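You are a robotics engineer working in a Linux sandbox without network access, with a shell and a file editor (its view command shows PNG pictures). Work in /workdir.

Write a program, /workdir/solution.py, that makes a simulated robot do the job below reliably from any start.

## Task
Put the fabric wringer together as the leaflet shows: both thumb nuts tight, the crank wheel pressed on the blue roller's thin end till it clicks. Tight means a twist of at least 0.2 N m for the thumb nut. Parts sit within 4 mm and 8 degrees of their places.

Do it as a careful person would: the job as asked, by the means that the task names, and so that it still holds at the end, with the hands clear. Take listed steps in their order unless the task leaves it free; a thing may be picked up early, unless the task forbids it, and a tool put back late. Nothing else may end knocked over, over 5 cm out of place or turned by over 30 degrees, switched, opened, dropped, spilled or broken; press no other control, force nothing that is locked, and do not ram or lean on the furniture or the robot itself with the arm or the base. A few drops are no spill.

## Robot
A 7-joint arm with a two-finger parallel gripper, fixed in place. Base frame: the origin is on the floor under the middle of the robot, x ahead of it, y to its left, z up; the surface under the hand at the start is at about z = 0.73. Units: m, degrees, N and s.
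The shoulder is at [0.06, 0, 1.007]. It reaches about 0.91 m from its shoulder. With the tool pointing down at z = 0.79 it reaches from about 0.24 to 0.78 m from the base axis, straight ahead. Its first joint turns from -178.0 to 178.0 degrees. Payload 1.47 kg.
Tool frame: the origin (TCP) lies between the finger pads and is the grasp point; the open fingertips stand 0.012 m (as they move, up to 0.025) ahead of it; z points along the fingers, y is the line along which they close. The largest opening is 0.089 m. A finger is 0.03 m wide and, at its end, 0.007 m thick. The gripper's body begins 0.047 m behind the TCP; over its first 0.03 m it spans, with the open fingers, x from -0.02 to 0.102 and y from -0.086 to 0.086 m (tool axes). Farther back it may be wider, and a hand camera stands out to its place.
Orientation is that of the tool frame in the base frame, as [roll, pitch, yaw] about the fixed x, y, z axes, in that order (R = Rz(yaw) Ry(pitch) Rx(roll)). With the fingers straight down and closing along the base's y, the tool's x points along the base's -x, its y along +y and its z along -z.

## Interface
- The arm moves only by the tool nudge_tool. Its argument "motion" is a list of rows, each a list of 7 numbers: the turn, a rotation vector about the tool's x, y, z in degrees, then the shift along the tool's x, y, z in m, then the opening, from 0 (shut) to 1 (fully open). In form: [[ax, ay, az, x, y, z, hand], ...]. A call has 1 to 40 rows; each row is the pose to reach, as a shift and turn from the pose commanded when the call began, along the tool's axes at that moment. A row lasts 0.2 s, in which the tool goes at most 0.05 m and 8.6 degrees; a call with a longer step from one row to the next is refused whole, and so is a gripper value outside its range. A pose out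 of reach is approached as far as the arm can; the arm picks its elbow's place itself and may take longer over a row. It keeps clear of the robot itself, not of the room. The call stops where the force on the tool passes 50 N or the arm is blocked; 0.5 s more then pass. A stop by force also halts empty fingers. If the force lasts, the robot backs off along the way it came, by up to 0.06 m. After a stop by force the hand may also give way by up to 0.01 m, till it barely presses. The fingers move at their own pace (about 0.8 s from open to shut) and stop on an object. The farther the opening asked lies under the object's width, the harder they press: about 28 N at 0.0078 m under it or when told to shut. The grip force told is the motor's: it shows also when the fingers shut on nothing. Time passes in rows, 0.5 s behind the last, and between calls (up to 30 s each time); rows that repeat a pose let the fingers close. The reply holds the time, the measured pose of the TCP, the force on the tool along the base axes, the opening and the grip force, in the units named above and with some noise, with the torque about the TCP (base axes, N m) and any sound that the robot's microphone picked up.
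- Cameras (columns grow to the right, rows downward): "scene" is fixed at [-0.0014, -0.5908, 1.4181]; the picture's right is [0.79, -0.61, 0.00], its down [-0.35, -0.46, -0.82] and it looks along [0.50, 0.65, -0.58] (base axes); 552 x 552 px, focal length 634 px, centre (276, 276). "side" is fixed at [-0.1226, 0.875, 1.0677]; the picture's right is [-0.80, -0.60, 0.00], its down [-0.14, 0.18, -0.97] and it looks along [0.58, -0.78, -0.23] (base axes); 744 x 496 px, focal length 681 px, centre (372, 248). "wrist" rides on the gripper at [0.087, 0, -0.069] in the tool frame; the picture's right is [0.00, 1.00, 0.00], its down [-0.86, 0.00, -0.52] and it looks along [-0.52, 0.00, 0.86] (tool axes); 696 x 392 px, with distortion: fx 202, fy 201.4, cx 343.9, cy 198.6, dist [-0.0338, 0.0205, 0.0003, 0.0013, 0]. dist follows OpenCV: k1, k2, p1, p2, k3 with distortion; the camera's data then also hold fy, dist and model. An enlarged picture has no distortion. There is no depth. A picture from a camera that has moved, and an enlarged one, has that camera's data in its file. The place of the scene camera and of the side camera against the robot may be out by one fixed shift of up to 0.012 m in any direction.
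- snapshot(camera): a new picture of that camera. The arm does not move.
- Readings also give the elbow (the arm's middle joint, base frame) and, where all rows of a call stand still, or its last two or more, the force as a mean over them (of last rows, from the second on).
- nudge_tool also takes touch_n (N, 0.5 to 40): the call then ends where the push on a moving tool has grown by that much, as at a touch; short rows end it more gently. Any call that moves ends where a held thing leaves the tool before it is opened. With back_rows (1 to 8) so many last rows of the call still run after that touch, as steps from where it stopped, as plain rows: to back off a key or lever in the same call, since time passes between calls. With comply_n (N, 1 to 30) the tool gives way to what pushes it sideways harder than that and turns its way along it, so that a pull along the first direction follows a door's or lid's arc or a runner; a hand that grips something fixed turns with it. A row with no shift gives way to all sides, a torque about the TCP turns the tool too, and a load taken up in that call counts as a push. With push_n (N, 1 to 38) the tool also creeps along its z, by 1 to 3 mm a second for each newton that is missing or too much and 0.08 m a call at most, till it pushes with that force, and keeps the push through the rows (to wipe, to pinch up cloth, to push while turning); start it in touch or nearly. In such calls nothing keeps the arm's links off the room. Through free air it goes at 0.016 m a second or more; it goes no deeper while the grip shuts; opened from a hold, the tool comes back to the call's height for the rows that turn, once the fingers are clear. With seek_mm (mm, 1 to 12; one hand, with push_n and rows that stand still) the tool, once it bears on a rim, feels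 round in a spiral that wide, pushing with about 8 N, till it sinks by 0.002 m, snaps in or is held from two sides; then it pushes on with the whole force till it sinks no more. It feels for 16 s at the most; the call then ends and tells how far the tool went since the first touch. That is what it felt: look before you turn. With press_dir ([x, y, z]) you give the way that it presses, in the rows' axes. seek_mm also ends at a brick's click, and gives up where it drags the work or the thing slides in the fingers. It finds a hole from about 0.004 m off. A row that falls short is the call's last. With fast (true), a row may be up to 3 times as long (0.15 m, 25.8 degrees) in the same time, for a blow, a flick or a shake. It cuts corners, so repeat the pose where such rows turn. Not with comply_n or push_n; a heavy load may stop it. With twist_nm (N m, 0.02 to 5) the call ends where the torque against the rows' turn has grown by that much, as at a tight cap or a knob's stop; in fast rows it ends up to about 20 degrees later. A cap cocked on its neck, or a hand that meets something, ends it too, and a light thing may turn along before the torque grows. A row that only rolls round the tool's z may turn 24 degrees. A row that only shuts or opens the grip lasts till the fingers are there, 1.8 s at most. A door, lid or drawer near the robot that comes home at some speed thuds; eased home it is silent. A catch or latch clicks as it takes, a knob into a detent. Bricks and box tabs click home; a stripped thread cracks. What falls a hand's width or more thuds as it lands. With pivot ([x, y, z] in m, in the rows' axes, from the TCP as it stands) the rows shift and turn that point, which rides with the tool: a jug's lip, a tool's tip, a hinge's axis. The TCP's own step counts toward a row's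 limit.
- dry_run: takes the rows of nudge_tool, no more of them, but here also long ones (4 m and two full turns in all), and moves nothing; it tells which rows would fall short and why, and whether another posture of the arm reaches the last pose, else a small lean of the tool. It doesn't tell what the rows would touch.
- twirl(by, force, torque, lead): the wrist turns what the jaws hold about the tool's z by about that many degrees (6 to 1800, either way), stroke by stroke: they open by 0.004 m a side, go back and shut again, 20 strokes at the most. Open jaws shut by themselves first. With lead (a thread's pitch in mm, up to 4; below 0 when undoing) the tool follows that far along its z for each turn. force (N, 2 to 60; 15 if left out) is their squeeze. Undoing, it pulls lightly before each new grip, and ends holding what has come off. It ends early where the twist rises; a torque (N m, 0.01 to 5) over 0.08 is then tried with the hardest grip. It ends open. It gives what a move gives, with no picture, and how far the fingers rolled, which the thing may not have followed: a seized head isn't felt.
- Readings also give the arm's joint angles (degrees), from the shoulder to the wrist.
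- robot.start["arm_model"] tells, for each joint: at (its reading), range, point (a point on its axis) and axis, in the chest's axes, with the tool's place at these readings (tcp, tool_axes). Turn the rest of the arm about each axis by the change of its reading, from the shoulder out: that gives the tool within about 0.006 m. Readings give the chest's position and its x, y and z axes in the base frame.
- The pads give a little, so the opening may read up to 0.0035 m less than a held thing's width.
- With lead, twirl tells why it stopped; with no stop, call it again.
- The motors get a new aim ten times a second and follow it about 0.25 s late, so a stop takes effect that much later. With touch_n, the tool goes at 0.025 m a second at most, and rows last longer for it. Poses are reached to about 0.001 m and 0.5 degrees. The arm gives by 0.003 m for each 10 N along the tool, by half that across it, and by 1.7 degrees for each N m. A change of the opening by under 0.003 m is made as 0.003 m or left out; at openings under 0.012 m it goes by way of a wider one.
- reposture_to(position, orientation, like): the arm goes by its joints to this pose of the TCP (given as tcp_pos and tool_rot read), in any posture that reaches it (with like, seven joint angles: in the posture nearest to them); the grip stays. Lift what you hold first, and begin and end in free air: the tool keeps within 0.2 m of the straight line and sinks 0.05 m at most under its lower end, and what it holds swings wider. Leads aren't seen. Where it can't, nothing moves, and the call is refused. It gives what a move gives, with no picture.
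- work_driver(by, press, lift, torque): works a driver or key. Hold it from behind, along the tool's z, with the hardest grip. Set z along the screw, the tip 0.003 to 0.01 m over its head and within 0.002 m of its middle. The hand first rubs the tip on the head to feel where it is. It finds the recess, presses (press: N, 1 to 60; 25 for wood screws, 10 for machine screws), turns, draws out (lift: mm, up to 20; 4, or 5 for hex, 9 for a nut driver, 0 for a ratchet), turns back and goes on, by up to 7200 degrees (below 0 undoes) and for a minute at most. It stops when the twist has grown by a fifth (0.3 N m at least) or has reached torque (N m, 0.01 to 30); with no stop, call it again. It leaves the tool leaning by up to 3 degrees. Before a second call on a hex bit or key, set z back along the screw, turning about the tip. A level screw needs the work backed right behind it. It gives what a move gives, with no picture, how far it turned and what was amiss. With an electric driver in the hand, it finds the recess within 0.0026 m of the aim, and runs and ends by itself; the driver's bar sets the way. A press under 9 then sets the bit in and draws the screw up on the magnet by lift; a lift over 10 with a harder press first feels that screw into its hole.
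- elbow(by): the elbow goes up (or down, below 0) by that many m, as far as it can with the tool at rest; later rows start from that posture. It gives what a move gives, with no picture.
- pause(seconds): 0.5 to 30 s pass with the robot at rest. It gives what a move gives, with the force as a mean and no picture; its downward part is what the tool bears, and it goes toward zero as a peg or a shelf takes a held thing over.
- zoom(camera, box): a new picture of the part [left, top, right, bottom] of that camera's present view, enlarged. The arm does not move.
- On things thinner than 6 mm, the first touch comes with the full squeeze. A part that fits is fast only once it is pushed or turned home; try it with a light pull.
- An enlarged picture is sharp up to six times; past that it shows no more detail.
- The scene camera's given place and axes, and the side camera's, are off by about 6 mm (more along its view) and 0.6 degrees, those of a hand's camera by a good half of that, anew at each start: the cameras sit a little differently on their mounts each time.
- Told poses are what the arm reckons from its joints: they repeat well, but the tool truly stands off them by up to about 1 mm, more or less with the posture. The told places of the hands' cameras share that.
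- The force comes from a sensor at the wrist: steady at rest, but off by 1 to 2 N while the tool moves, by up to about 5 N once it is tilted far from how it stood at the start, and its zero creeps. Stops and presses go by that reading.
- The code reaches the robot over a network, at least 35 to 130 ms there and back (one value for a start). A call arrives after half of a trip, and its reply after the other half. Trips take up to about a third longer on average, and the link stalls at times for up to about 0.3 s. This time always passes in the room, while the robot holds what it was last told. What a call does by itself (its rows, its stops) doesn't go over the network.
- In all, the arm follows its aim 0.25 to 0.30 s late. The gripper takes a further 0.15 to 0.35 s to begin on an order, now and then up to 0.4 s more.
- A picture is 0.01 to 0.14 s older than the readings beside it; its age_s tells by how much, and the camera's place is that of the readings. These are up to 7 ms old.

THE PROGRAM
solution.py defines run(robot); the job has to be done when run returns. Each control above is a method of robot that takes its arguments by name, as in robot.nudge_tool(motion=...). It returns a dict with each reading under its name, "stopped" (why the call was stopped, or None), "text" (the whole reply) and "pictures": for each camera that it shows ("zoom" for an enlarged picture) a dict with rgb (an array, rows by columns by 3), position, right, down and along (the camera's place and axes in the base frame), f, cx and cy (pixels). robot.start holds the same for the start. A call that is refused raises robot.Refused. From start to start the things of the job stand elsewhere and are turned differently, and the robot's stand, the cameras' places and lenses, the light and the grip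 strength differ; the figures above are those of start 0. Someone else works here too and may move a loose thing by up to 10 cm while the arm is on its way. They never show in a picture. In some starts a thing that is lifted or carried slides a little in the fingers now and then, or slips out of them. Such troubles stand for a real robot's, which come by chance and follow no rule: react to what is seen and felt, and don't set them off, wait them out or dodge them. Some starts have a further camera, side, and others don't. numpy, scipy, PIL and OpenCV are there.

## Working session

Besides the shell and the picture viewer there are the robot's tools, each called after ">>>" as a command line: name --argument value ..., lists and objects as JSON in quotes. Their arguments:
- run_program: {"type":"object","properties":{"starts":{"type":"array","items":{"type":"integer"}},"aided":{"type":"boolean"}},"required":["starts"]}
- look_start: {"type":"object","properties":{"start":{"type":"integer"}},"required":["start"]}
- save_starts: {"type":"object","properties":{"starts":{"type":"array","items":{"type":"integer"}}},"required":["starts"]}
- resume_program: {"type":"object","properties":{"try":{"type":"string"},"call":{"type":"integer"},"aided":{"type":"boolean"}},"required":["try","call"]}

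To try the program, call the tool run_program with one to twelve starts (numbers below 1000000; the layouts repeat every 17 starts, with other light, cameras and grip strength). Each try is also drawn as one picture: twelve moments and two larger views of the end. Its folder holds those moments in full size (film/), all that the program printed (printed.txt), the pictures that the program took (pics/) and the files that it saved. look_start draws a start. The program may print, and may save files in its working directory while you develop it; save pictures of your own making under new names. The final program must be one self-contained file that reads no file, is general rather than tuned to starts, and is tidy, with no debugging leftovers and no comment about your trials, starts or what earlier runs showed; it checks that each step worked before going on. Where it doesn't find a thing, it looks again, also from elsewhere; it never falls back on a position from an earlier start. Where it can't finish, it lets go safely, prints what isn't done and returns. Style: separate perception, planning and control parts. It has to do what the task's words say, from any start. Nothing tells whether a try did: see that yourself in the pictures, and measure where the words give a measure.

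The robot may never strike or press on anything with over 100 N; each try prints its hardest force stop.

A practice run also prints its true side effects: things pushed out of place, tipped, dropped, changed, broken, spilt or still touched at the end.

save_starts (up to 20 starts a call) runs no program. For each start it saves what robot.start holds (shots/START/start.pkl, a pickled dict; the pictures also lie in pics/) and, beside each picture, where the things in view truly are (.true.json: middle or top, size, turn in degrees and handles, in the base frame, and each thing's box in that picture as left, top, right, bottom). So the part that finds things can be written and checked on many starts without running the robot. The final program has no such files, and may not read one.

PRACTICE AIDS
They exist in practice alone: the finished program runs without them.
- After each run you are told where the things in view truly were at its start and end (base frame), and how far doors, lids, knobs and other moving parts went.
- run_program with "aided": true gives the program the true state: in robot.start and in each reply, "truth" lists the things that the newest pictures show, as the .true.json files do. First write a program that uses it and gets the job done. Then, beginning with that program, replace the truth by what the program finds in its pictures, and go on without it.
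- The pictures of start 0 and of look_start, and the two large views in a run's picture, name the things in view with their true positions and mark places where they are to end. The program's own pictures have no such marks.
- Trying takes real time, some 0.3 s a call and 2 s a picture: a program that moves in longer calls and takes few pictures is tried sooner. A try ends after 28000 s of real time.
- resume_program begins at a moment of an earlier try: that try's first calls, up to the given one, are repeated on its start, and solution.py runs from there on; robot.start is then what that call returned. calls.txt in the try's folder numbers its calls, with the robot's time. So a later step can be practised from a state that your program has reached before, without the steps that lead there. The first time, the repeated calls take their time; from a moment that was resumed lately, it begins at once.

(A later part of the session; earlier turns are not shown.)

```bash
cd /workdir && cat src/42_plan*
```

```text
class Bench:
    """What is known to be on the table."""

    def __init__(self, height):
        self.height, self.frame, self.outward = height, None, X
        self.near, self.brink, self.far = -np.inf, -np.inf, np.inf
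        self.fitted, self.loose, self.fixtures, self.spots, self.berths = [], [], [], [], []
        self.overturned = None  # the kind of a flat part that is known to lie on its wrong face

    def place_frame(self, frame, height):
        self.height = height
        self.frame = self.on_mat(frame)
        sides = [e * frame[:3, axis] for e in ENDS for axis in (0, 1)]
        self.outward = max(sides, key=lambda side: side @ frame[:3, 3])

    @property
    def capped(self):
        return not self.wanted(BAR)

    def wanted(self, kind):
        """How many parts of a kind are still to be fitted."""
        return sum(s.kind is kind for s in LEAFLET) - sum(k is kind for k, _ in self.fitted)

    def lacks(self, kind, beside=False):
        """Whether fewer parts of a kind are known than wanted: anywhere, or beside the frame."""
        known = [item for item in self.loose if item.kind is kind and item.merit > 0.52]
        return sum(not (beside and self.in_frame(item)) for item in known) < self.wanted(kind)

    def take_in(self, found):
        """Keeps the likeliest of the known and the newly seen parts, as many as are wanted."""
        items = [item for item in sifted(self.loose + found)
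                 if self.near < item.middle @ self.outward < self.far]
        self.loose = [item for n, item in enumerate(items)
                      if sum(i.kind is item.kind for i in items[:n]) < self.wanted(item.kind)]

    def note_layout(self):
        """Learns from the parts as laid out which way the mat runs and where it surely is.

        The long parts lie along the mat, and the leaflet stands behind it.
        """
        anchors = [self.on_mat(i.anchor()) for i in self.loose if i.kind in LONG_KINDS]
        kinds = [i.kind for i in self.loose if i.kind in LONG_KINDS]
        self.fixtures = [(kind.cradle, at) for kind, at in zip(kinds, anchors) if kind.cradle]
        self.berths = [at for kind, at in zip(kinds, anchors) if not kind.cradle]
        if len(anchors) > 2:
            crossings = [at[:3, 1] * np.sign(at[:3, 1] @ self.outward) for at in anchors]
            mat = spin(Z, heading(np.median(crossings, axis=0)))
            low, high = np.percentile(apply(inverse(mat), np.array(anchors)[:, :3, 3]), (0, 100), 0)
            foot = mat @ pose((high[0] + BEHIND, (low[1] + high[1]) / 2, self.height))
            self.outward, self.near, self.far = mat[:3, 0], low[0] - 0.2, high[0] + BEHIND
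            self.fixtures.append((STAND, foot @ spin(Y, 30)))
            self.take_in([])
        places = np.array([self.frame[:3, 3], *(i.middle for i in self.loose)])
        self.brink = (places @ self.outward).min()
        places += 0.2 * (places.mean(axis=0) - places)
        self.spots = [self.on_mat(pose(a + s * (b - a))) for s in (0, 0.25, 0.5)
                      for a, b in itertools.permutations(places, 2)]

    def on_mat(self, where):
        return shifted(where, (self.height - where[2, 3]) * Z)

    def in_frame(self, item):
        middle = apply(inverse(self.frame), item.middle)
        return bool((np.abs(middle[:2]) < FRAME.solid.bounds[1, :2] + 0.01).all())

    def levels(self):
        """The heights at which a part may lie in the wringer: on the frame or on what is in it."""
        tops = [apply(at, kind.skin)[:, 2].max() for kind, at in self.fitted if kind in LONG_KINDS]
        return self.height + np.array([*LEDGES, max(tops, default=LEDGES[0])])

    def bears(self, item):
        """Whether an item seems to lie in the wringer or on it, rather than float above it."""
        return self.in_frame(item) and self.gap(apply(item.pose, item.kind.skin), item) < 4 * MM

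    def level_under(self, item):
        """The height of the surface on which an item most likely lies."""
        bottom = apply(item.pose, item.kind.skin)[:, 2].min()
        levels = [self.height, *(self.levels() if self.in_frame(item) else ())]
        return min(levels, key=lambda level: abs(level - bottom))

    def wringer(self):
        if self.frame is None:
            return []
        return [(FRAME.solid, self.frame), *((k.room, self.frame @ at) for k, at in self.fitted)]

    def bodies(self, without=None):
        return [*self.wringer(), *self.fixtures,
                *((i.kind.room, i.pose) for i in self.loose if i is not without)]

    def sunk(self, item):
        """How far an item reaches below the mat's top, if it lies beside the mat."""
        depth = self.height - apply(item.pose, item.kind.skin)[:, 2].min()
        return depth if depth > 4 * MM else 0.0

    def floor(self, points, item=None):
        """Height of the surface under each point.  Beside the mat it's known only at an item."""
        heights = np.full(len(points), self.height)
        if item is not None and self.sunk(item):
            outline = apply(item.pose, item.kind.skin)
            foot = outline[outline[:, 2] < outline[:, 2].min() + 1.5 * MM]
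            heights[points @ self.outward < (foot @ self.outward).max() - MM] -= self.sunk(item)
        return heights

    def gap(self, points, without=None, enough=0.03):
        """How far the points stay from all things on the table, up to a distance that is enough."""
        low, high = points.min(axis=0) - enough, points.max(axis=0) + enough
        for solid, where in self.bodies(without):
            corners = apply(where, solid.corners)
            if (corners.max(axis=0) > low).all() and (corners.min(axis=0) < high).all():
                local = apply(inverse(where), points)
                near = np.maximum(solid.bounds[0] - local, local - solid.bounds[1]).max(1) < enough
                if near.any():
                    enough = min(enough, solid.distance(local[near]).min())
                    if enough <= 0:
                        break
        return enough

    def room_to_turn(self, goal):
        """Whether the frame meets nothing on the table on its way to another pose."""
        others = [*self.fixtures, *((item.kind.room, item.pose) for item in self.loose)]
        outline, stances = FRAME.skin[::5], between([self.frame, goal], 0.02, 10)[1:]
        return all(solid.distance(apply(inverse(where) @ stance, outline)).min() > 0.01
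                   for stance in stances for solid, where in others)

    def free_spots(self, item, count, apart=0.05):
        """Roomy places on the mat, not far from an item."""
        def merit(spot):
            room = self.gap(spot[None, :3, 3] + 0.02 * Z, item, 0.07)
            from_frame = FRAME.solid.distance(apply(inverse(self.frame), [spot[:3, 3]]))[0]
            return (room + 0.3 * min(from_frame, 0.14) - 0.1 * abs(np.hypot(*spot[:2, 3]) - 0.47)
                    - 0.05 * np.linalg.norm(spot[:3, 3] - item.middle))

        chosen = []
        for spot in sorted(self.spots, key=merit, reverse=True):
            if len(chosen) < count and all(np.linalg.norm(spot - s) > apart for s in chosen):
                chosen.append(spot)
        return chosen

    def free_strips(self, item, run_up=0.0):
        """Poses on the mat with room for a flat part, and for a run-up along its length."""
        spots, ends = np.array(self.spots)[:, :3, 3], item.kind.solid.bounds[:, :1] * X
        strips = [spot @ spin(Z, heading(self.outward) + yaw)
                  for spot in self.free_spots(item, 70, 0.02) for yaw in range(0, 360, 15)]
        strips = [strip for strip in strips if all(np.linalg.norm(spots - end, axis=1).min() < 0.05
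                                                   for end in apply(strip, ends))]
        strips += [berth @ like for berth in self.berths for like in item.kind.likenesses]
        outline = np.vstack([item.kind.skin[::3] - back * X for back in (0, run_up)])
        return [strip for strip in strips if self.gap(apply(strip, outline), item, 0.02) > 0.012]


class Grip:
    """A way to hold a part, as the tool's pose in the part's frame.

    The fingers close along `closing` and point along `down`, leaning by `tilt` degrees about the
    closing line.  The point `centre` of the part lies `depth` behind their tips and `side` toward
    the hand camera.  Lengths in millimetres.
    """

    def __init__(self, width, centre, closing, down, depth, side=0, tilt=0, cost=0.0):
        along = turn(closing, tilt) @ down
        axes = np.array([np.cross(closing, along), closing, along]).T
        held_at = (side * MM, 0, fingertip(width) - depth * MM)
        self.pose = pose(np.array(centre) * MM - axes @ held_at, axes)
        self.width, self.cost = width, cost


def fitting_grips(kind):
    """The grips with which a part can go in.  On a long part, an end lies under the camera."""
    def both_ways(centre, closing, down, choices):
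        return [Grip(kind.across, centre, e * closing, down, *choice)
                for e in ENDS for choice in choices]

    if kind is PAN:
        return both_ways((0, 0, 16), Y, -Z, [(9.5, 18)])
    if kind is BAR:
        return both_ways((0, 0, 12), Y, -Z, [(10, -25)])
    if kind in (BLUE_ROLLER, WHITE_ROLLER):
        return both_ways((0, 0, 0), Y, X, [(9, 18), (5, 18, 0, 0.3)])
    if kind is ROD:
        return both_ways((0, 0, 0), Y, X, [(7, -27), (4, -27, 0, 0.3)])
    if kind is SPRING:
        return both_ways((0, 0, 20), X, -Z, [(5, side, 0, abs(side) / 10) for side in (0, -8, 8)])
    if kind is NUT:
        return both_ways((0, 0, 15), Y, -Z, [(12, 0)])[:1]
    if kind is WHEEL:
        return both_ways((0, 0, 25), Y, -Z, [(11.6, 0, tilt, abs(abs(tilt) - 45) / 50)
                                             for tilt in (-55, -45, -35, 35, 45)])[:5]
    depth = 6.5 if kind is BEARING else 4
    return both_ways((0, 0, 9), X, -Z, [(depth, side, 0, abs(side) / 20) for side in (0, -7, 7)]
                     + [(3, 0, tilt, 1.0) for tilt in (-15, 15)])


def shifting_grips(item, rest, sunk=0.0):
    """The best grips on a small part that keep the fingers off the table now and in a new rest.

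    sunk: how far the part now reaches below the surface that the fingers have to clear.
    """
    kind, (down, later) = item.kind, (p[:3, :3].T @ -Z for p in (item.pose, rest))
    if not kind.round:
        jaws = [(kind.across, X), (0.030, Y)]
    else:
        tipped = [unit(np.cross(Z, d)) for d in (down, later) if abs(d[2]) < 0.97]
        jaws = [(kind.across, c) for c in tipped[:1] or [turn(Z, a) @ X for a in range(0, 180, 30)]]
    skin = kind.solid.skin(MM) / MM
    offsets = np.array(list(itertools.product(range(-20, 21), np.arange(-8, 12.1, 0.5))))
    grips = []
    for (width, axis), e, tilt in itertools.product(jaws, ENDS, TILTS):
        closing = e * axis
        if max(abs(closing @ down), abs(closing @ later)) > 0.2:
            continue
        contact = skin[skin @ closing > (skin @ closing).max() - 0.1]
        contact = contact[::1 + len(contact) // 80]
        centre = contact.mean(axis=0) - closing * (contact @ closing).mean()
        level = unit(down - closing * (closing @ down))
        along = turn(closing, tilt) @ level
        plane = np.array([np.cross(along, closing), along])
        tips = centre + offsets @ plane
        free = np.all([tips @ d + 15 * abs(plane[0] @ d) < (skin @ d).max() - gap
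                       for d, gap in ((down, 1.5 + sunk / MM), (later, 1.5))], axis=0)
        within = ((contact - centre) @ plane.T)[None] - offsets[:, None]
        bite = np.minimum(15 - np.abs(within[..., 0]), -within[..., 1]).clip(0, 3).mean(axis=1) / 3
        costs = 0.3 / (bite + 0.01) + np.abs(offsets[:, 0]) / 30
        costs[~free | (bite <= 0.08)] = np.inf
        for index in {np.where(zone, costs, np.inf).argmin()
                      for zone in (True, offsets[:, 0] > 7, offsets[:, 0] < -7)}:
            if np.isfinite(costs[index]):
                side, depth = offsets[index]
                grips.append(Grip(width, centre, closing, level, depth, side, tilt,
                                  costs[index] + (tilt / 60) ** 2 / 2))
    return grips


def end_grip(kind):
    """The grip for turning a flat part over: with the pads' corners, leaning out past its end."""
    end = (kind.solid.bounds[1, 0] - STUB) / MM
    return Grip(kind.across, (end, 0, 9.5), Y, -Z, depth=5, side=-9, tilt=LEAN_OUT)


def somersault(kind, goal):
    """Tool poses that lay a flat part, held by one end, down on its other face.

    The hand leans the other way, till the part hangs past the vertical.  Then it sets the free
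    end on the mat and comes down in an arc, while the part swivels between the pads.  It draws
    that end along a little, so as never to push against it.
    """
    half, tip = kind.solid.bounds[1, 0], fingertip(kind.across)
    radius, swivel = 2 * half - STUB - 3 * MM, pose((-9 * MM, 0, tip - 5 * MM))
    poses = []
    for angle in np.linspace(15, 90, 10):
        sine, cosine = math.sin(math.radians(angle)), math.cos(math.radians(angle))
        behind = radius * (1 - sine) + 0.03 * (1 - angle / 90)
        place = (half - STUB - behind, 0, radius * cosine + 8 * MM * sine)
        lean = LEAN_BACK * ramp(angle, 60, 23)
        poses.append(goal @ pose(place, downward(0) @ turn(Y, -lean)) @ inverse(swivel))
    return poses


def placings(kind, rest, spots):
    """Poses of a small part that stands in a given way on the spots, turned every way."""
    rest = shifted(rest, -apply(rest, kind.solid.middle) * (1, 1, 0)
                   - Z * apply(rest, kind.skin)[:, 2].min())
    return [spot @ spin(Z, yaw) @ rest for spot in spots for yaw in range(0, 360, 30)]


class Plan:
    """How a part gets from where it lies to a goal: pick and put are poses of the tool."""

    def __init__(self, cost, grip, pick, opening, goal, drop):
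        self.cost, self.grip, self.pick, self.opening = cost, grip, pick, opening
        self.goal, self.drop, self.shifting = goal, drop, False


def cost_of(plan):
    return plan.cost if plan else 100


class Planner:
    """Chooses grips, postures and paths that keep the hand clear of everything."""

    MARGIN = 0.018

    def __init__(self, kinematics, bench, eye):
        self.kinematics, self.bench, self.eye = kinematics, bench, eye
        self.spurned = []

    def efforts(self, tools, lift=0.06):
        """The strain of each tool pose, infinite unless the arm can also rise from it."""
        tools = np.array(tools).reshape(-1, 4, 4)
        efforts = np.full(len(tools), np.inf)
        sane = tools[:, 2, 2] < -0.25
        if sane.any():
            both = np.concatenate([tools[sane], [shifted(t, lift * Z) for t in tools[sane]]])
            efforts[sane] = self.kinematics.postures(both)[1].reshape(2, -1).max(axis=0)
        return efforts

    def aversion(self, tool):
        """A cost for trying again at a pose of the tool at which something went wrong."""
        gaps = [gap_between(tool, other) for other in self.spurned]
< truncated lines 301-352 >
...rowding(tool, opening, item)
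                    if np.isfinite(crowding):
                        cost = 0.5 * crowding + (drop - drops[0]) / 0.01 + self.aversion(tool)
                        options.append((cost, goal, drop, tool))
                        break
        if not options:
            return np.inf, None, None
        tools = [o[3] for o in options]
        costs = np.minimum(self.efforts(tools), self.efforts(tools, 0.018) + 0.7)
        costs += [o[0] for o in options]
        return costs.min(), *options[costs.argmin()][1:3]

    def plan(self, item, grips, goals, drops=(0.0,), likenesses=(UPRIGHT,), patience=12):
        """The cheapest way to bring an item to one of the goals, or None."""
        best = None
        for grip in sorted(grips, key=lambda g: g.cost):
            if patience == 0:
                break
            if not self.off_floor(shifted(goals[0] @ grip.pose, drops[-1] * Z), grip.width):
                continue
            taking, pick, opening = self.best_pick(item, [grip], likenesses, item)
            if np.isfinite(taking):
                putting, goal, drop = self.best_put(item, grip, goals, drops)
                if np.isfinite(putting):
                    patience -= 1
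                    if best is None or grip.cost + taking + putting < best.cost:
                        best = Plan(grip.cost + taking + putting, grip, pick, opening, goal, drop)
        return best

    def suits(self, item, plan):
        """Whether a plan's pick is still clear of the things around the item."""
        return np.isfinite(self.crowding(plan.pick, plan.opening, item, 1.6 * MM))

    def plan_fitting(self, item, step):
        """The way from where an item lies straight into the wringer, if there is one."""
        kind = item.kind
        if kind is self.bench.overturned:
            return None
        likenesses = [like for like in kind.likenesses
                      if kind.patch is not None or (item.pose @ like)[2, 2] > 0.95]
        return self.plan(item, fitting_grips(kind), [self.bench.frame @ s for s in step.seats],
                         step.drops, likenesses)

    def plan_somersault(self, item):
        """The best pose at which to lay an overturned part down right side up, or None."""
        strips = self.bench.free_strips(item, 0.05)
        arcs = [somersault(item.kind, strip) for strip in strips]
        costs = np.array([self.efforts(arc, 0.02).max() + self.aversion(arc[0]) for arc in arcs])
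        for index in np.argsort(costs)[:np.isfinite(costs).sum()]:
            if all(np.isfinite(self.crowding(tool, item.kind.across + RELEASE, item, 8 * MM))
                   for tool in arcs[index]):
                return strips[index]
        return None

    def plan_overturning(self, item):
        """The way to take an overturned part by one end, if there is room to turn it over."""
        kind, grip = item.kind, end_grip(item.kind)
        cost, pick, opening = self.best_pick(item, [grip], kind.likenesses, item)
        if not np.isfinite(cost) or self.plan_somersault(item) is None:
            return None
        return Plan(cost, grip, pick, opening, pick @ inverse(grip.pose), 0)

    def plan_bringing_out(self, item):
        """The way for an overturned part to a place where it can be taken by one end."""
        kind, grip, likenesses = item.kind, end_grip(item.kind), item.kind.likenesses
        goals = [strip for strip in self.bench.free_strips(item)
                 if np.isfinite(self.best_pick(Item(kind, strip), [grip], likenesses, item)[0])]
        return self.plan(item, fitting_grips(kind), goals, likenesses=likenesses) if goals else None

    def plan_shifting(self, item):
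        """The way to a roomy spot: upright if possible, else lying so that it can be stood up."""
        kind, spots = item.kind, self.bench.free_spots(item, 4)
        uprights = (UPRIGHT, END_FOR_END) if kind in (SPRING, BEARING) else (UPRIGHT,)
        depths = {0.0, self.bench.sunk(item)}
        if self.bench.in_frame(item):
            depths |= {1.5 * MM, 7 * MM, 13 * MM}  # ribs or the pan's rim may be in the way

        def grips_for(rest):
            return [grip for sunk in depths for grip in shifting_grips(item, rest, sunk)]

        for rest in uprights:
            plan = self.plan(item, grips_for(rest), placings(kind, rest, spots[:2]))
            if plan:
                return plan
        down = item.pose[:3, :3].T @ -Z
        side = unit(down * (1, 1, 0)) if abs(down[2]) < 0.9 else Y
        if not kind.round:
            side = Y * (np.sign(side[1]) or 1)
        lying = pose(rotation=aligning(side, -Z))
        grips = [grip for rest in uprights for grip in shifting_grips(Item(kind, lying), rest)
                 if (rest @ grip.pose)[2, 2] < -0.45]
        goals = placings(kind, lying, spots)
        costs = np.array([self.best_pick(Item(kind, goal), grips, [UPRIGHT], item)[0]
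                          for goal in goals])
        goals = [goals[i] for i in np.argsort(costs)[:6] if np.isfinite(costs[i])]
        likenesses = ANY_WAY if kind.round and abs(down[2]) > 0.99 else [UPRIGHT]
        return self.plan(item, grips_for(lying), goals, likenesses=likenesses) if goals else None

    def plan_dragging(self, item):
        """Where the shut fingers press on a hemmed-in part, and the way to draw it out, or None."""
        outline = apply(item.pose, item.kind.skin)
        if abs(outline[:, 2].min() - self.bench.level_under(item)) > 4 * MM:
            return None
        tops = []
        for along in (0, 0.05, -0.05) if item.kind in LONG_KINDS else (0,):
            place = item.middle + along * item.anchor()[:3, 0]
            around = outline[np.hypot(*(outline - place)[:, :2].T) < 0.016]
            tops.append(place * (1, 1, 0) + (around[:, 2].max() + fingertip(0)) * Z)
        here, options = self.bench.gap(outline, item), []
        spots = np.array(self.bench.spots)[:, :3, 3]
        for yaw in range(0, 360, 15):
            way = 0.04 * turn(Z, yaw) @ X
            gaps = [self.bench.gap(outline + share * way, item) for share in (0.2, 0.4, 0.7, 1)]
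            if min(gaps) > min(here, 4 * MM) - MM:
                astray = np.hypot(*(item.middle + way - spots)[:, :2].T).min()
                options.append((astray / 3 - gaps[-1] - min(gaps), way))
        for top, (_, way) in itertools.product(tops, sorted(options, key=lambda option: option[0])):
            tools = [pose(top, downward(heading(way) + yaw)) for yaw in (0, 180, 90, -90)]
            costs = self.efforts(tools) + (0, 0, 1, 1) + [
                self.aversion(t) + sum(self.crowding(shifted(t, share * way), 0, item)
                                       for share in (0, 0.5, 1)) for t in tools]
            if np.isfinite(costs.min()):
                return tools[costs.argmin()], way
        return None

    def can_put(self, step):
        """Whether some grip takes a step's part up to its place and into it."""
        goals = [self.bench.frame @ seat for seat in step.seats]
        run_up = 0.04 * self.bench.frame[:3, :3] @ step.way
        for grip in fitting_grips(step.kind):
            efforts = self.efforts([shifted(goal @ grip.pose, run_up) for goal in goals], 0.018)
            within = list(itertools.compress(goals, np.isfinite(efforts)))
            if np.isfinite(self.best_put(None, grip, within, step.drops)[0]):
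                return True
        return False

    def plan_turning(self, item, step):
        """A pose of the wringer at which the hand reaches a step's place, if it doesn't as it is.

        The wringer is also drawn in, so that it has room to be turned back.
        """
        if self.can_put(step):
            return None
        options = []
        for angle, way in itertools.product(range(30, 121, 15), ENDS):
            other = Planner(self.kinematics, copy.copy(self.bench), self.eye)
            stance = self.bench.frame @ pose(-WHEEL_ROOM * X, turn(Z, way * angle))
            other.bench.frame = stance
            if self.bench.room_to_turn(stance) and other.can_put(step):
                options.append((cost_of(other.plan_fitting(item, step)) + angle / 90, stance))
        return min(options, key=lambda option: option[0])[1] if options else None

    def wringer_handle(self, goal):
        """The tool's pose in the frame that holds the top bar best on the way to a goal."""
        def cost(handle):
            joints, strains = self.kinematics.postures([self.bench.frame @ handle, goal @ handle])
            return strains.sum() + np.ptp(joints, axis=0).max() / 100

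        grips = [Grip(BAR.across, (0, 0, 12), e * Y, -Z, 11) for e in ENDS]
        return min((BAR_SEAT @ grip.pose for grip in grips), key=cost)

    def cleared(self, tool, cloud):
        """The pose, raised till a cloud of points that rides with the tool is clear of all."""
        while True:
            points = apply(tool, cloud)
            room = min(self.bench.gap(points, None, self.MARGIN),
                       points[:, 2].min() - self.bench.height)
            if room > self.MARGIN - 0.1 * MM:
                return tool
            tool = shifted(tool, max(self.MARGIN - room, 5 * MM) * Z)

    def within_reach(self, tool, cloud):
        """The nearest pose in free air that the arm reaches: more upright, or nearer its middle."""
        outward = (tool[:3, 3] - self.kinematics.shoulder) * (1, 1, 0)
        inward = unit(outward) * np.sign(0.4 - np.linalg.norm(outward))
        lean, axis = angle_between(tool[:3, 2], -Z), np.cross(tool[:3, 2], -Z)
        righted = [pose(tool[:3, 3], turn(axis, by) @ tool[:3, :3])
                   for by in np.arange(2, min(lean, 15) + 0.1, 2)]
        drawn_in = [shifted(tool, by * inward) for by in np.arange(1, 20) * 0.015]
        for option in [tool, *righted, *drawn_in]:
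            free = self.cleared(option, cloud)
            if np.isfinite(self.efforts([free], 0.015)[0]):
                return free
        return None

    def path(self, start, joints, end, end_joints, cloud, inward=0.0):
        """Waypoints that rise over whatever lies between two poses, and turn as the joints do.

        inward: how far the path bends toward the robot.
        """
        turned = np.abs(end_joints - joints)[4:].max()
        count = math.ceil(max(1, gap_between(start, end)[0] / 0.025, turned / 12))
        shares = np.linspace(0, 1, count + 1)
        guides = self.kinematics.forward(joints + np.outer(shares, end_joints - joints))[0]
        ends = np.array([start[:3, 3], end[:3, 3]]) - guides[[0, -1], :3, 3] * (1, 1, 0)
        poses = [pose(guide[:3, 3] * (1, 1, 0) + ends[0] + s * (ends[1] - ends[0]), guide[:3, :3])
                 for s, guide in zip(shares, guides)]
        poses = [shifted(p, -inward * math.sin(math.pi * s) ** 0.5 * unit(p[:3, 3] * (1, 1, 0)))
                 for s, p in zip(shares[1:-1], poses[1:-1])]
        poses = between([start, *poses, end], 0.05, 10)
        heights = np.array([self.cleared(p, cloud)[2, 3] for p in poses])
        heights = np.minimum(np.maximum.accumulate(heights),
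                             np.maximum.accumulate(heights[::-1])[::-1])
        heights = ndimage.maximum_filter1d(heights, 3, mode="nearest")
        return [shifted(p, (h - p[2, 3]) * Z) for p, h in zip(poses, heights)] + [end]


def crosswise(frame):
    """The heading across the frame that leads away from the robot."""
    return heading(frame[:3, 1] * np.copysign(1, frame[:3, 1] @ frame[:3, 3]))


def hovering(pick):
    """The tool pose from which the hand has its last look at a part."""
    return shifted(pick @ pose(-0.05 * Z), 0.025 * Z)


def viewpoint(camera, point, yaw, distance, aside=15, lean=0):
    """The tool pose from which a point lies that far from the hand camera.

    aside: the angle from the fingers' direction to the point.  lean: how far the fingers point
    away from straight down, toward the camera's side.
    """
    rotation = downward(yaw) @ turn(Y, lean)
    return pose(point - rotation @ (camera.told[:3, 3] + distance * turn(Y, -aside) @ Z), rotation)


class Step:
    """One line of the leaflet: a part and its place in the frame (millimetres).

    entry: how far from its place it first meets the frame.  turns: the ways round in which it
    may go there.  drops: how far above its place it may be let go, the best first.  way: the
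    direction from which it comes.  Nudges are the pushes (N) that help it in, each with how far
    around it feels for the way.  Slack is how far short of its place it may seem to stop.
    """

    def __init__(self, kind, place, entry, turns=(UPRIGHT,), drops=(0,), way=Z):
        self.kind, self.entry, self.drops, self.way = kind, entry * MM, np.array(drops) * MM, way
        self.seats = [pose(np.array(place) * MM) @ t for t in turns]
        self.nudges = [(7, 4 * MM)] if kind in (NUT, WHEEL) else [(6, 0), (9, 0), (12, 0)]
        self.slack = {PAN: 12, ROD: 4.5, BAR: 7, BLUE_ROLLER: 7, WHITE_ROLLER: 7}.get(kind, 2) * MM
        self.play = (1, 1, 0.5, 2, 2, 2) if kind in SMALL_KINDS else (1.2, 0.7, 0.4, 0.3, 0.3, 0.5)

    def mishaps(self):
        """Where the part may have been caught on the way to its seat."""
        seat, middle = self.seats[0], pose(self.kind.solid.middle)
        tilts = (0, 30, -30, 60, -60, 90) if self.kind is SPRING else (0,)
        caught = [shifted(seat @ middle @ spin(X, tilt) @ inverse(middle), rise * self.way)
                  for tilt in tilts for rise in np.arange(0, self.entry + 8 * MM, 4 * MM)
                  if tilt or rise > min(self.slack, 7 * MM)]
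        if self.kind is ROD:
            caught += [pose(seat[:3, 3] + (e * 7 * MM, 0, 4 * MM), turn(Y, 2 * e) @ seat[:3, :3])
                       for e in ENDS]
        return caught


RELEASE = 6 * MM
STUB, LEAN_OUT, LEAN_BACK = 20 * MM, 50, 62  # how a flat part is held and swung to turn it over
WHEEL_ROOM = 33 * MM  # how much longer the wringer is with its wheel
TILTS = (0, -15, 15, -32, 32, -45, 45, -58, 58)
ANY_WAY = [spin(Z, yaw) for yaw in range(0, 360, 30)]
LEAFLET = [
    Step(PAN, (0, 0, 13.3), 5.3),
    *(Step(BEARING, (e * 105, 0, 27.3), 106.7, drops=range(50, 80, 2)) for e in ENDS),
    Step(BLUE_ROLLER, (0, 0, 52.3), 88.7, [LYING]),
    Step(WHITE_ROLLER, (1, 0, 88.3), 52.7, [LYING]),  # pressing the wheel on nudges it back
    *(Step(BLOCK, (e * 105, 0, 95.3), 38.7, drops=(0, 2, 4, 8)) for e in ENDS),
    *(Step(SPRING, (e * 105, 0, 113.3), 20.7, drops=(4.5,)) for e in ENDS),
    Step(BAR, BAR_SEAT[:3, 3] / MM, 26),
    *(Step(NUT, (e * 105, e * 17.5, 146), 14, ANY_WAY) for e in ENDS),
    *(Step(ROD, (0, e * 45.5, 70.5), 11,
           [pose(e * np.clip(20 - lean, 0, 8) / 2 * MM * Y) @ spin(X, -e * lean) @ LYING
            for lean in (40, 35, 30, 25, 20, 15, 13.5, 12, 9, 3)], range(0, 80, 2)) for e in ENDS),
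    Step(WHEEL, (120.5, 0, 52.3), 17, [LYING @ way for way in ANY_WAY], way=X),
]
```

```bash
cd /workdir && cat src/70_job*
```

```text
class Assembly:
    """Fits the parts one by one, checks each, and tries again after a setback."""

    TRIES = 9
    OFFSETS = np.array([(0, 0), (0, 0), (0, 1), (0, -1), (1, 0), (-1, 0)]) * 2 * MM
    ASIDE = 0.085  # a wide part hides the frame from the hand camera unless it is held this far off
    THREAD, PITCH, TIGHT = 6 * MM, 1 * MM, 0.35
    PAN_FLOOR = 4 * MM

    def __init__(self, robot):
        self.arm = Arm(robot)
        self.bench = Bench(TABLE_HEIGHT)
        camera = HandCamera(robot, self.arm.tool)
        self.planner = Planner(Kinematics(robot.start), self.bench, camera.told[:3, 3])
        self.hand = Hand(self.arm, self.planner)
        self.scout = Scout(self.hand, camera)
        self.plan, self.hold, self.origin = None, None, None
        self.aims, self.attempt, self.frame_checked, self.fallen_in = [], 0, False, False
        self.home = None

    def persist(self, name, action):
        """Does a thing, anew after each setback.  Returns whether it has worked in the end."""
        for self.attempt in range(1, self.TRIES + 1):
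            try:
                if self.attempt > 1:
                    self.hand.rise()
                action()
                return True
            except (Setback, self.arm.robot.Refused) as setback:
                print(f"{name}: {setback}")
                self.take_note(setback)
        return False

    def take_note(self, setback):
        """Notes that the hand has lost its part, or else the pose at which it has failed."""
        load = self.hand.load
        if load and (isinstance(setback, Dropped) or self.arm.width < load.kind.across / 2):
            self.fallen_in = self.bench.in_frame(Item(load.kind, self.arm.tool @ load.pose))
            self.hand.load = self.bench.overturned = None
        else:
            self.planner.spurned += self.aims
        self.aims = []

    def get_ready(self):
        self.scout.calibrate(self.scout.find_frame())
        self.scout.touch_base()
        self.scout.survey(LONG_KINDS + SMALL_KINDS, least=3)
        self.bench.note_layout()

    # Taking and setting down

    def approach(self, item, plan):
        """Hovers over a part and looks.  Returns whether the plan still suits what it sees."""
        self.arm.opening = plan.opening
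        outlook = self.hand.free_pose(hovering(plan.pick))
        if item.kind in SMALL_KINDS and self.planner.hidden(item, outlook):
            outlook = [*self.scout.vantages(item), outlook][0]
        before, overturned = item.pose, self.bench.overturned
        self.scout.confirm(item, outlook)
        distance, angle = gap_between(before, item.pose)
        plan.pick = item.pose @ inverse(before) @ plan.pick
        return (distance < 8 * MM and angle < 7 and self.bench.overturned is overturned
                and self.planner.suits(item, plan))

    def take(self, item, planning):
        """Picks a part up as a planning function says.  Returns whether there was a way."""
        for _ in range(4):
            plan = planning(item)
            if plan is None:
                return False
            self.aims = [plan.pick]
            if self.approach(item, plan):
                self.plan = plan
                if self.origin is None or not self.bench.in_frame(item):
                    self.origin = plan.pick @ inverse(plan.grip.pose)
                self.hand.grip(item, plan)
                self.hold = Hold(self.hand.load, *self.scout.look_at_load())
                self.hand.load = self.hold.load
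                if self.hold.looks[1].merit < 0.4 and self.attempt <= 3:
                    self.bench.loose.append(item)
                    self.hand.let_go()
                    raise Setback("it doesn't lie in the fingers as it should")
                self.hand.move(shifted(self.arm.aim, 0.02 * Z), stride=0.007)
                if item.kind in SMALL_KINDS:
                    self.hand.draw_in()
                return True
        raise Setback("the part doesn't keep still")

    def set_down(self, goal):
        """Puts the part that is in the fingers down at a pose on the mat."""
        above = shifted(goal @ inverse(self.hand.load.pose), 0.04 * Z)
        self.hand.travel(self.hand.free_pose(above))
        self.hand.load, _ = self.hold.review(*self.scout.look_at_load())
        tool = goal @ inverse(self.hand.load.pose)
        self.hand.move(shifted(tool, (self.arm.aim[2, 3] - tool[2, 3]) * Z))
        if not self.arm.feel(shifted(tool, 0.012 * Z), 4):
            self.arm.feel(shifted(tool, -6 * MM * Z), 3, 0.002)
        self.bench.loose.append(Item(self.hand.load.kind, goal))
        self.hand.let_go()

    def turn_over(self):
        """Lays the flat part that the fingers hold by one end down on its other face."""
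        kind = self.hand.load.kind
        goal = self.planner.plan_somersault(Item(kind, self.plan.goal))
        if goal is None:
            raise Setback("there is no room to turn it over")
        arc = somersault(kind, goal)
        self.aims = arc[:1]
        self.hand.travel(self.hand.free_pose(arc[0]))
        if not self.arm.reaches(arc):
            raise Setback("the arm can't turn it over there")
        self.hand.move(arc[0])
        self.arm.follow(arc, stride=0.01, touch_n=20)
        self.bench.overturned = None
        self.bench.loose.append(Item(kind, goal))
        self.hand.let_go()

    def fetch(self, step):
        """Gets a part for the step into the fingers, held so that it can go into its place."""
        kind = step.kind
        for _ in range(5):
            if not any(item.kind is kind for item in self.bench.loose):
                self.scout.search(kind)
            items = [item for item in self.bench.loose if item.kind is kind]
            if not items:
                raise Setback("it is nowhere to be seen")
            plans = {item: self.planner.plan_fitting(item, step) for item in items}
            item = min(items, key=lambda i: cost_of(plans[i]) - i.merit)
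            if kind is WHEEL and (stance := self.planner.plan_turning(item, step)) is not None:
                self.home = self.bench.frame if self.home is None else self.home
                self.turn_wringer(stance)
                continue
            if kind.mark or not (plans[item] or item.seen_closely):
                self.scout.inspect(item)
            if self.take(item, lambda i: self.planner.plan_fitting(i, step)):
                return
            overturned = kind is self.bench.overturned
            if overturned and self.take(item, self.planner.plan_overturning):
                self.plan.shifting = True
                self.turn_over()
            elif (overturned and self.take(item, self.planner.plan_bringing_out)
                  or kind in SMALL_KINDS and self.take(item, self.planner.plan_shifting)):
                self.plan.shifting = True
                self.set_down(self.plan.goal)
            elif dragging := self.planner.plan_dragging(item):
                self.aims = [dragging[0]]
                self.hand.drag(item, *dragging)
            else:
                self.scout.doubt(item)
                raise Setback("the hand can't get at it")
        raise Setback("it doesn't come to lie so that it can be fitted")

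    # Fitting

    def tool_at(self, step, seat, rise):
        """The tool pose that holds the part that far out from its seat."""
        return self.bench.frame @ shifted(seat, rise * step.way) @ inverse(self.hand.load.pose)

    def rise_of(self, step, seat):
        """How far out from its seat the part in the fingers is."""
        where = inverse(self.bench.frame) @ self.arm.tool @ self.hand.load.pose
        return (where[:3, 3] - seat[:3, 3]) @ step.way

    def watch_load(self, points=()):
        """Takes a picture of the load and the points.  A part that has slid is put back."""
        view, *holding = self.scout.look_at_load(points)
        self.hand.load, slid = self.hold.review(view, *holding)
        if slid and self.attempt <= 3:
            self.aims = []
            self.set_down(self.origin)
            raise Setback("it has slid in the fingers")
        return view

    def sight(self, step, seat):
        """Measures the frame and the part in the fingers in one picture."""
        view = self.watch_load(Item(step.kind, self.bench.frame @ seat).surroundings(0.05))
        if not self.scout.track_frame(view) and not self.frame_checked:
            self.aims = []
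            self.set_down(self.origin)
            self.scout.refind_frame()
            self.frame_checked = True
            raise Setback("the frame didn't show where it was")

    def go_round(self, seat, tool):
        """Carries a small part low and beside the frame till it is next to its seat."""
        load, frame, end = self.hand.load, self.bench.frame, seat[0, 3]
        x, y, _ = apply(inverse(frame) @ self.arm.tool, load.middle)
        held = Item(load.kind, self.arm.tool @ load.pose)
        if not self.bench.in_frame(held) and math.hypot(x - end, y) > 1.3 * self.ASIDE:
            away = unit(np.array([max(0, x / end - 1) * end, y, 0]))
            beside = apply(frame, self.ASIDE * away + (end, 0, 0.03))
            stop = self.planner.within_reach(shifted(tool, beside - apply(tool, load.middle)),
                                             self.hand.cloud())
            if stop is not None:
                self.hand.travel(stop)

    def aim_at(self, step, seat):
        """From over the frame: brings the part to just before its entry, with a look or two."""
        load, frame = self.hand.load, self.bench.frame
        start = max(step.entry, self.plan.drop) + 0.012
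        near = self.tool_at(step, seat, start)
        lowest = apply(near @ load.pose, load.kind.skin)[:, 2].min()
        lookout = shifted(near, max(0, frame[2, 3] + FRAME.solid.bounds[1, 2] + 0.015 - lowest) * Z)
        if step.kind is WHEEL:
            lookout = self.tool_at(step, seat, start + 0.025)
        elif step.kind in (BAR, PAN):
            lookout = shifted(lookout, -self.ASIDE * turn(Z, crosswise(frame)) @ X)
        elif step.kind in SMALL_KINDS:
            self.go_round(seat, near)
        self.hand.travel(self.hand.free_pose(lookout))
        self.sight(step, seat)
        near = self.tool_at(step, seat, start)
        over = pose(near[:3, 3] * (1, 1, 0) + self.arm.aim[:3, 3] * Z, self.arm.aim[:3, :3])
        self.hand.move(over, near, stride=0.01)
        if step.kind is BAR:
            self.watch_load()
        elif step.kind is not PAN:
            self.sight(step, seat)

    def line_up(self, step):
        """Chooses the way in for the part in the fingers, and aims.  Returns the seat."""
        plan, goals = self.plan, [self.bench.frame @ seat for seat in step.seats]
        _, goal, drop = self.planner.best_put(None, plan.grip, goals, step.drops)
        if goal is None:
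            raise Setback("the hand can't get it to its place")
        plan.goal, plan.drop, self.aims = goal, drop, [shifted(goal @ plan.grip.pose, drop * Z)]
        seat = inverse(self.bench.frame) @ goal
        self.aim_at(step, seat)
        return seat

    def lower(self, step, seat, rise, newtons=4):
        """Goes straight on till the part is that far out from its seat, or meets something."""
        way = self.bench.frame[:3, :3] @ step.way
        target = shifted(self.arm.aim, (rise - self.rise_of(step, seat)) * way)
        self.arm.feel(target, newtons, 0.003)
        self.mind_grip(step)

    def mind_grip(self, step):
        """Notices that the part has gone, even if the fingers have shut on the frame instead."""
        if self.arm.width < step.kind.across - 5 * MM:
            raise Dropped

    def back_off(self, step, seat, rise):
        way = self.bench.frame[:3, :3] @ step.way
        self.hand.move(shifted(self.arm.aim, (rise - self.rise_of(step, seat)) * way), stride=0.005)

    def ease_in(self, step, seat, rise):
        """Takes the part in to a depth, guided by the edges.  Returns whether it got there."""
        self.lower(step, seat, rise)
        for newtons, seek in step.nudges:
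            if self.rise_of(step, seat) > rise + step.slack:
                self.arm.push(self.bench.frame[:3, :3] @ -step.way, newtons, seek)
                self.mind_grip(step)
        return self.rise_of(step, seat) < rise + step.slack

    def enter(self, step, seat, stop):
        """Gets the part past its entry and on till it is that far out from its seat."""
        across = np.cross(step.way, Y), Y
        for number, offset in enumerate(self.OFFSETS):
            aimed, start = shifted(seat, offset @ across), max(step.entry, stop) + 5 * MM
            if number:
                self.aim_at(step, seat)
            self.hand.move(self.tool_at(step, aimed, start), stride=0.005)
            self.arm.true_up()
            stages = sorted({max(step.entry - 8 * MM - step.slack, stop), stop}, reverse=True)
            if all(self.ease_in(step, seat, rise) for rise in stages):
                return
            self.back_off(step, seat, start)
        self.set_down(self.origin)
        self.frame_checked = False
        raise Setback("it doesn't go into its place")

    def pan_height(self):
        """Feels how much higher the pan's floor is than it ought to be."""
        height = self.scout.feel_floor() - self.PAN_FLOOR
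        self.hand.rise()
        return height

    def bed_pan(self, step):
        """Slides a pan that rides on a rib, by the fingertips on its floor, till it drops in."""
        seat = Item(PAN, self.bench.frame @ step.seats[0])
        pan, radii = copy.copy(seat), [4 * MM, 6 * MM, 4 * MM]
        while 1.2 * MM < (height := self.pan_height()) < 19 * MM:
            self.bench.loose.append(pan)
            self.scout.inspect(pan)
            if height > 9 * MM:
                self.bench.overturned = PAN
                raise Setback("it lies upside down")
            if not radii:
                raise Setback("it stays on a rib")
            self.bench.loose.remove(pan)
            way, radius = (seat.middle - pan.middle) * (1, 1, 0), radii.pop()
            circle = [way + radius * turn(Z, angle) @ unit(way) for angle in range(0, 361, 45)]
            self.scout.feel_floor()
            self.arm.rub(circle, 5)
            self.hand.rise()

    def tighten(self, seat):
        """Turns the nut that sits on its stud down till it is tight; else takes it off again."""
        load, self.hand.load, turned = self.hand.load, None, 0
        for _ in range(5):
            if self.arm.width < NUT.across + 4 * MM:
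                self.arm.set_opening(NUT.across + 8 * MM)
            left = max(0, self.THREAD - turned / 360 * self.PITCH)
            place = apply(self.bench.frame @ seat, left * Z + self.plan.grip.pose[:3, 3])
            self.hand.move(pose(place, downward(heading(self.arm.aim[:3, 0]))))
            turns = min(3, 1 + left / self.PITCH)
            rolled, why = self.arm.twirl(360 * turns, self.PITCH, self.TIGHT)
            turned += rolled
            if "rose to the torque" in why:
                if turned / 360 * self.PITCH > self.THREAD / 2:
                    return
                break
        self.unscrew(load, turned)
        raise Setback("it doesn't come down tight")

    def unscrew(self, load, degrees):
        """Takes a nut off its stud and puts it back on the mat."""
        while degrees > -720 and self.arm.width > NUT.across + 2 * MM:
            degrees -= max(360, self.arm.twirl(-1080, -self.PITCH)[0])
        self.arm.set_opening(0)
        self.hand.load = load
        if self.arm.feel(shifted(self.arm.aim, 0.02 * Z), 6):
            self.hand.let_go()
        else:
            self.set_down(self.origin)

    def press_home(self, step, seat):
        """Pushes the wheel along the roller's thin end till it clicks, and evens out the play."""
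        for newtons in (4, 6, 8, 10, 13):
            if not self.arm.clicked:
                self.lower(step, seat, -0.016, newtons)
        if not self.arm.clicked:
            self.back_off(step, seat, step.entry + 4 * MM)
            raise Setback("it doesn't click")
        self.back_off(step, seat, 0)

    def leave(self, step, seat):
        """Lets go of a part in its place and gets clear of it; of the wheel, along its axis."""
        part = Item(step.kind, self.bench.frame @ seat)
        self.bench.loose.append(part)
        self.hand.let_go(0.06 * self.bench.frame[:3, 0] if step.kind is WHEEL else None)
        self.bench.loose.remove(part)

    def check(self, step, fallen_in):
        """Looks whether the part sits in its place; one caught on the way counts as loose."""
        merit, stray = self.scout.sight_fitted(step)
        if merit < 0.35 or stray:
            self.scout.refind_frame()
            merit, stray = self.scout.sight_fitted(step)
        if stray:
            self.bench.loose.append(stray)
            self.scout.inspect(stray)
            seat = self.bench.frame @ step.seats[0]
            distance, angle = gap_between(stray.nearest_likeness(seat), seat)
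            if distance > 3 * MM or angle > 7:
                raise Setback("it doesn't sit right")
            self.bench.loose.remove(stray)
        elif merit < 0.5:
            self.scout.survey([step.kind], first=self.bench.frame[:3, 3])
            if merit < 0.35 or fallen_in or not self.bench.lacks(step.kind):
                raise Setback("it isn't in its place")
        part = Item(step.kind, self.bench.frame @ step.seats[0])
        if step.kind.mark and self.scout.lies_reversed(part):
            self.bench.loose.append(Item(step.kind, part.pose @ END_FOR_END))
            raise Setback("it lies the wrong way round")
        self.bench.fitted.append((step.kind, step.seats[0]))
        self.origin, self.frame_checked = None, False

    def put_in(self, step):
        """Brings the part of a step from the table into its place and lets go of it."""
        if self.hand.load and self.attempt % 3 == 0:
            self.set_down(self.origin)
        elif self.hand.load and self.plan.shifting:
            self.set_down(self.plan.goal)
        if not self.hand.load:
            self.fetch(step)
        seat = self.line_up(step)
        if step.kind is WHEEL:
            self.arm.clicked = False
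            self.enter(step, seat, step.entry - 8 * MM)
            self.press_home(step, seat)
        elif step.kind is NUT:
            self.enter(step, seat, self.THREAD)
            self.tighten(seat)
        else:
            self.enter(step, seat, self.plan.drop)
            if self.plan.drop == 0 and step.kind is not PAN:
                self.arm.push(-Z, 5)
        self.leave(step, seat)

    def fit(self, step):
        """Fits and checks a part.  One that fell into the frame or is lost may be in its place."""
        lost = self.attempt == 5 and not self.hand.load and self.bench.lacks(step.kind, beside=True)
        fallen_in, self.fallen_in = self.fallen_in or lost, False
        if not fallen_in or step.kind in (NUT, WHEEL):
            self.put_in(step)
        if step.kind is PAN:
            self.bed_pan(step)
        self.check(step, fallen_in)

    def turn_wringer(self, goal):
        """Slides the screwed-up wringer round on the mat by its top bar."""
        self.scout.refind_frame()
        handle = self.planner.wringer_handle(goal)
        self.hand.slide(self.bench.frame @ handle, goal @ handle, BAR.across)
        self.bench.frame = self.bench.on_mat(goal)
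        self.scout.refind_frame()

    def turn_back(self):
        """Turns the wringer back as it stood, drawn in by the room that the wheel takes."""
        goal = self.home @ pose(-WHEEL_ROOM * X)
        self.turn_wringer(goal)
        distance, angle = gap_between(self.bench.frame, self.home)
        if distance > 0.045 or angle > 15:
            raise Setback("it doesn't stand as before")

    def put_away(self):
        """Sets down what is still in the fingers: where it came from, or else on a free spot."""
        load = self.hand.load
        if load and self.attempt > 1:
            spot = self.bench.free_spots(Item(load.kind, self.origin), self.attempt)[-1]
            self.set_down(shifted(self.origin, (spot - self.origin)[:3, 3] * (1, 1, 0)))
        elif load:
            self.set_down(self.origin)

    def withdraw(self):
        """Takes the hand up and away from everything."""
        self.hand.rise()
        self.hand.travel(self.hand.free_pose(self.hand.aloft(self.arm.aim)))


def run(robot):
    assembly = Assembly(robot)
    fitted = assembly.bench.fitted
    if assembly.persist("frame", assembly.get_ready):
        for step in LEAFLET:
            if not assembly.persist(step.kind.name, functools.partial(assembly.fit, step)):
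                break
    if len(fitted) == len(LEAFLET):
        print("The wringer is assembled.")
    else:
        print("Not fitted:", ", ".join(step.kind.name for step in LEAFLET[len(fitted):]))
    if not assembly.persist("hand", assembly.put_away):
        print("A part is still in the fingers.")
    elif assembly.home is not None and not assembly.persist("wringer", assembly.turn_back):
        print("The wringer isn't turned back.")
    assembly.persist("hand", assembly.withdraw)
```

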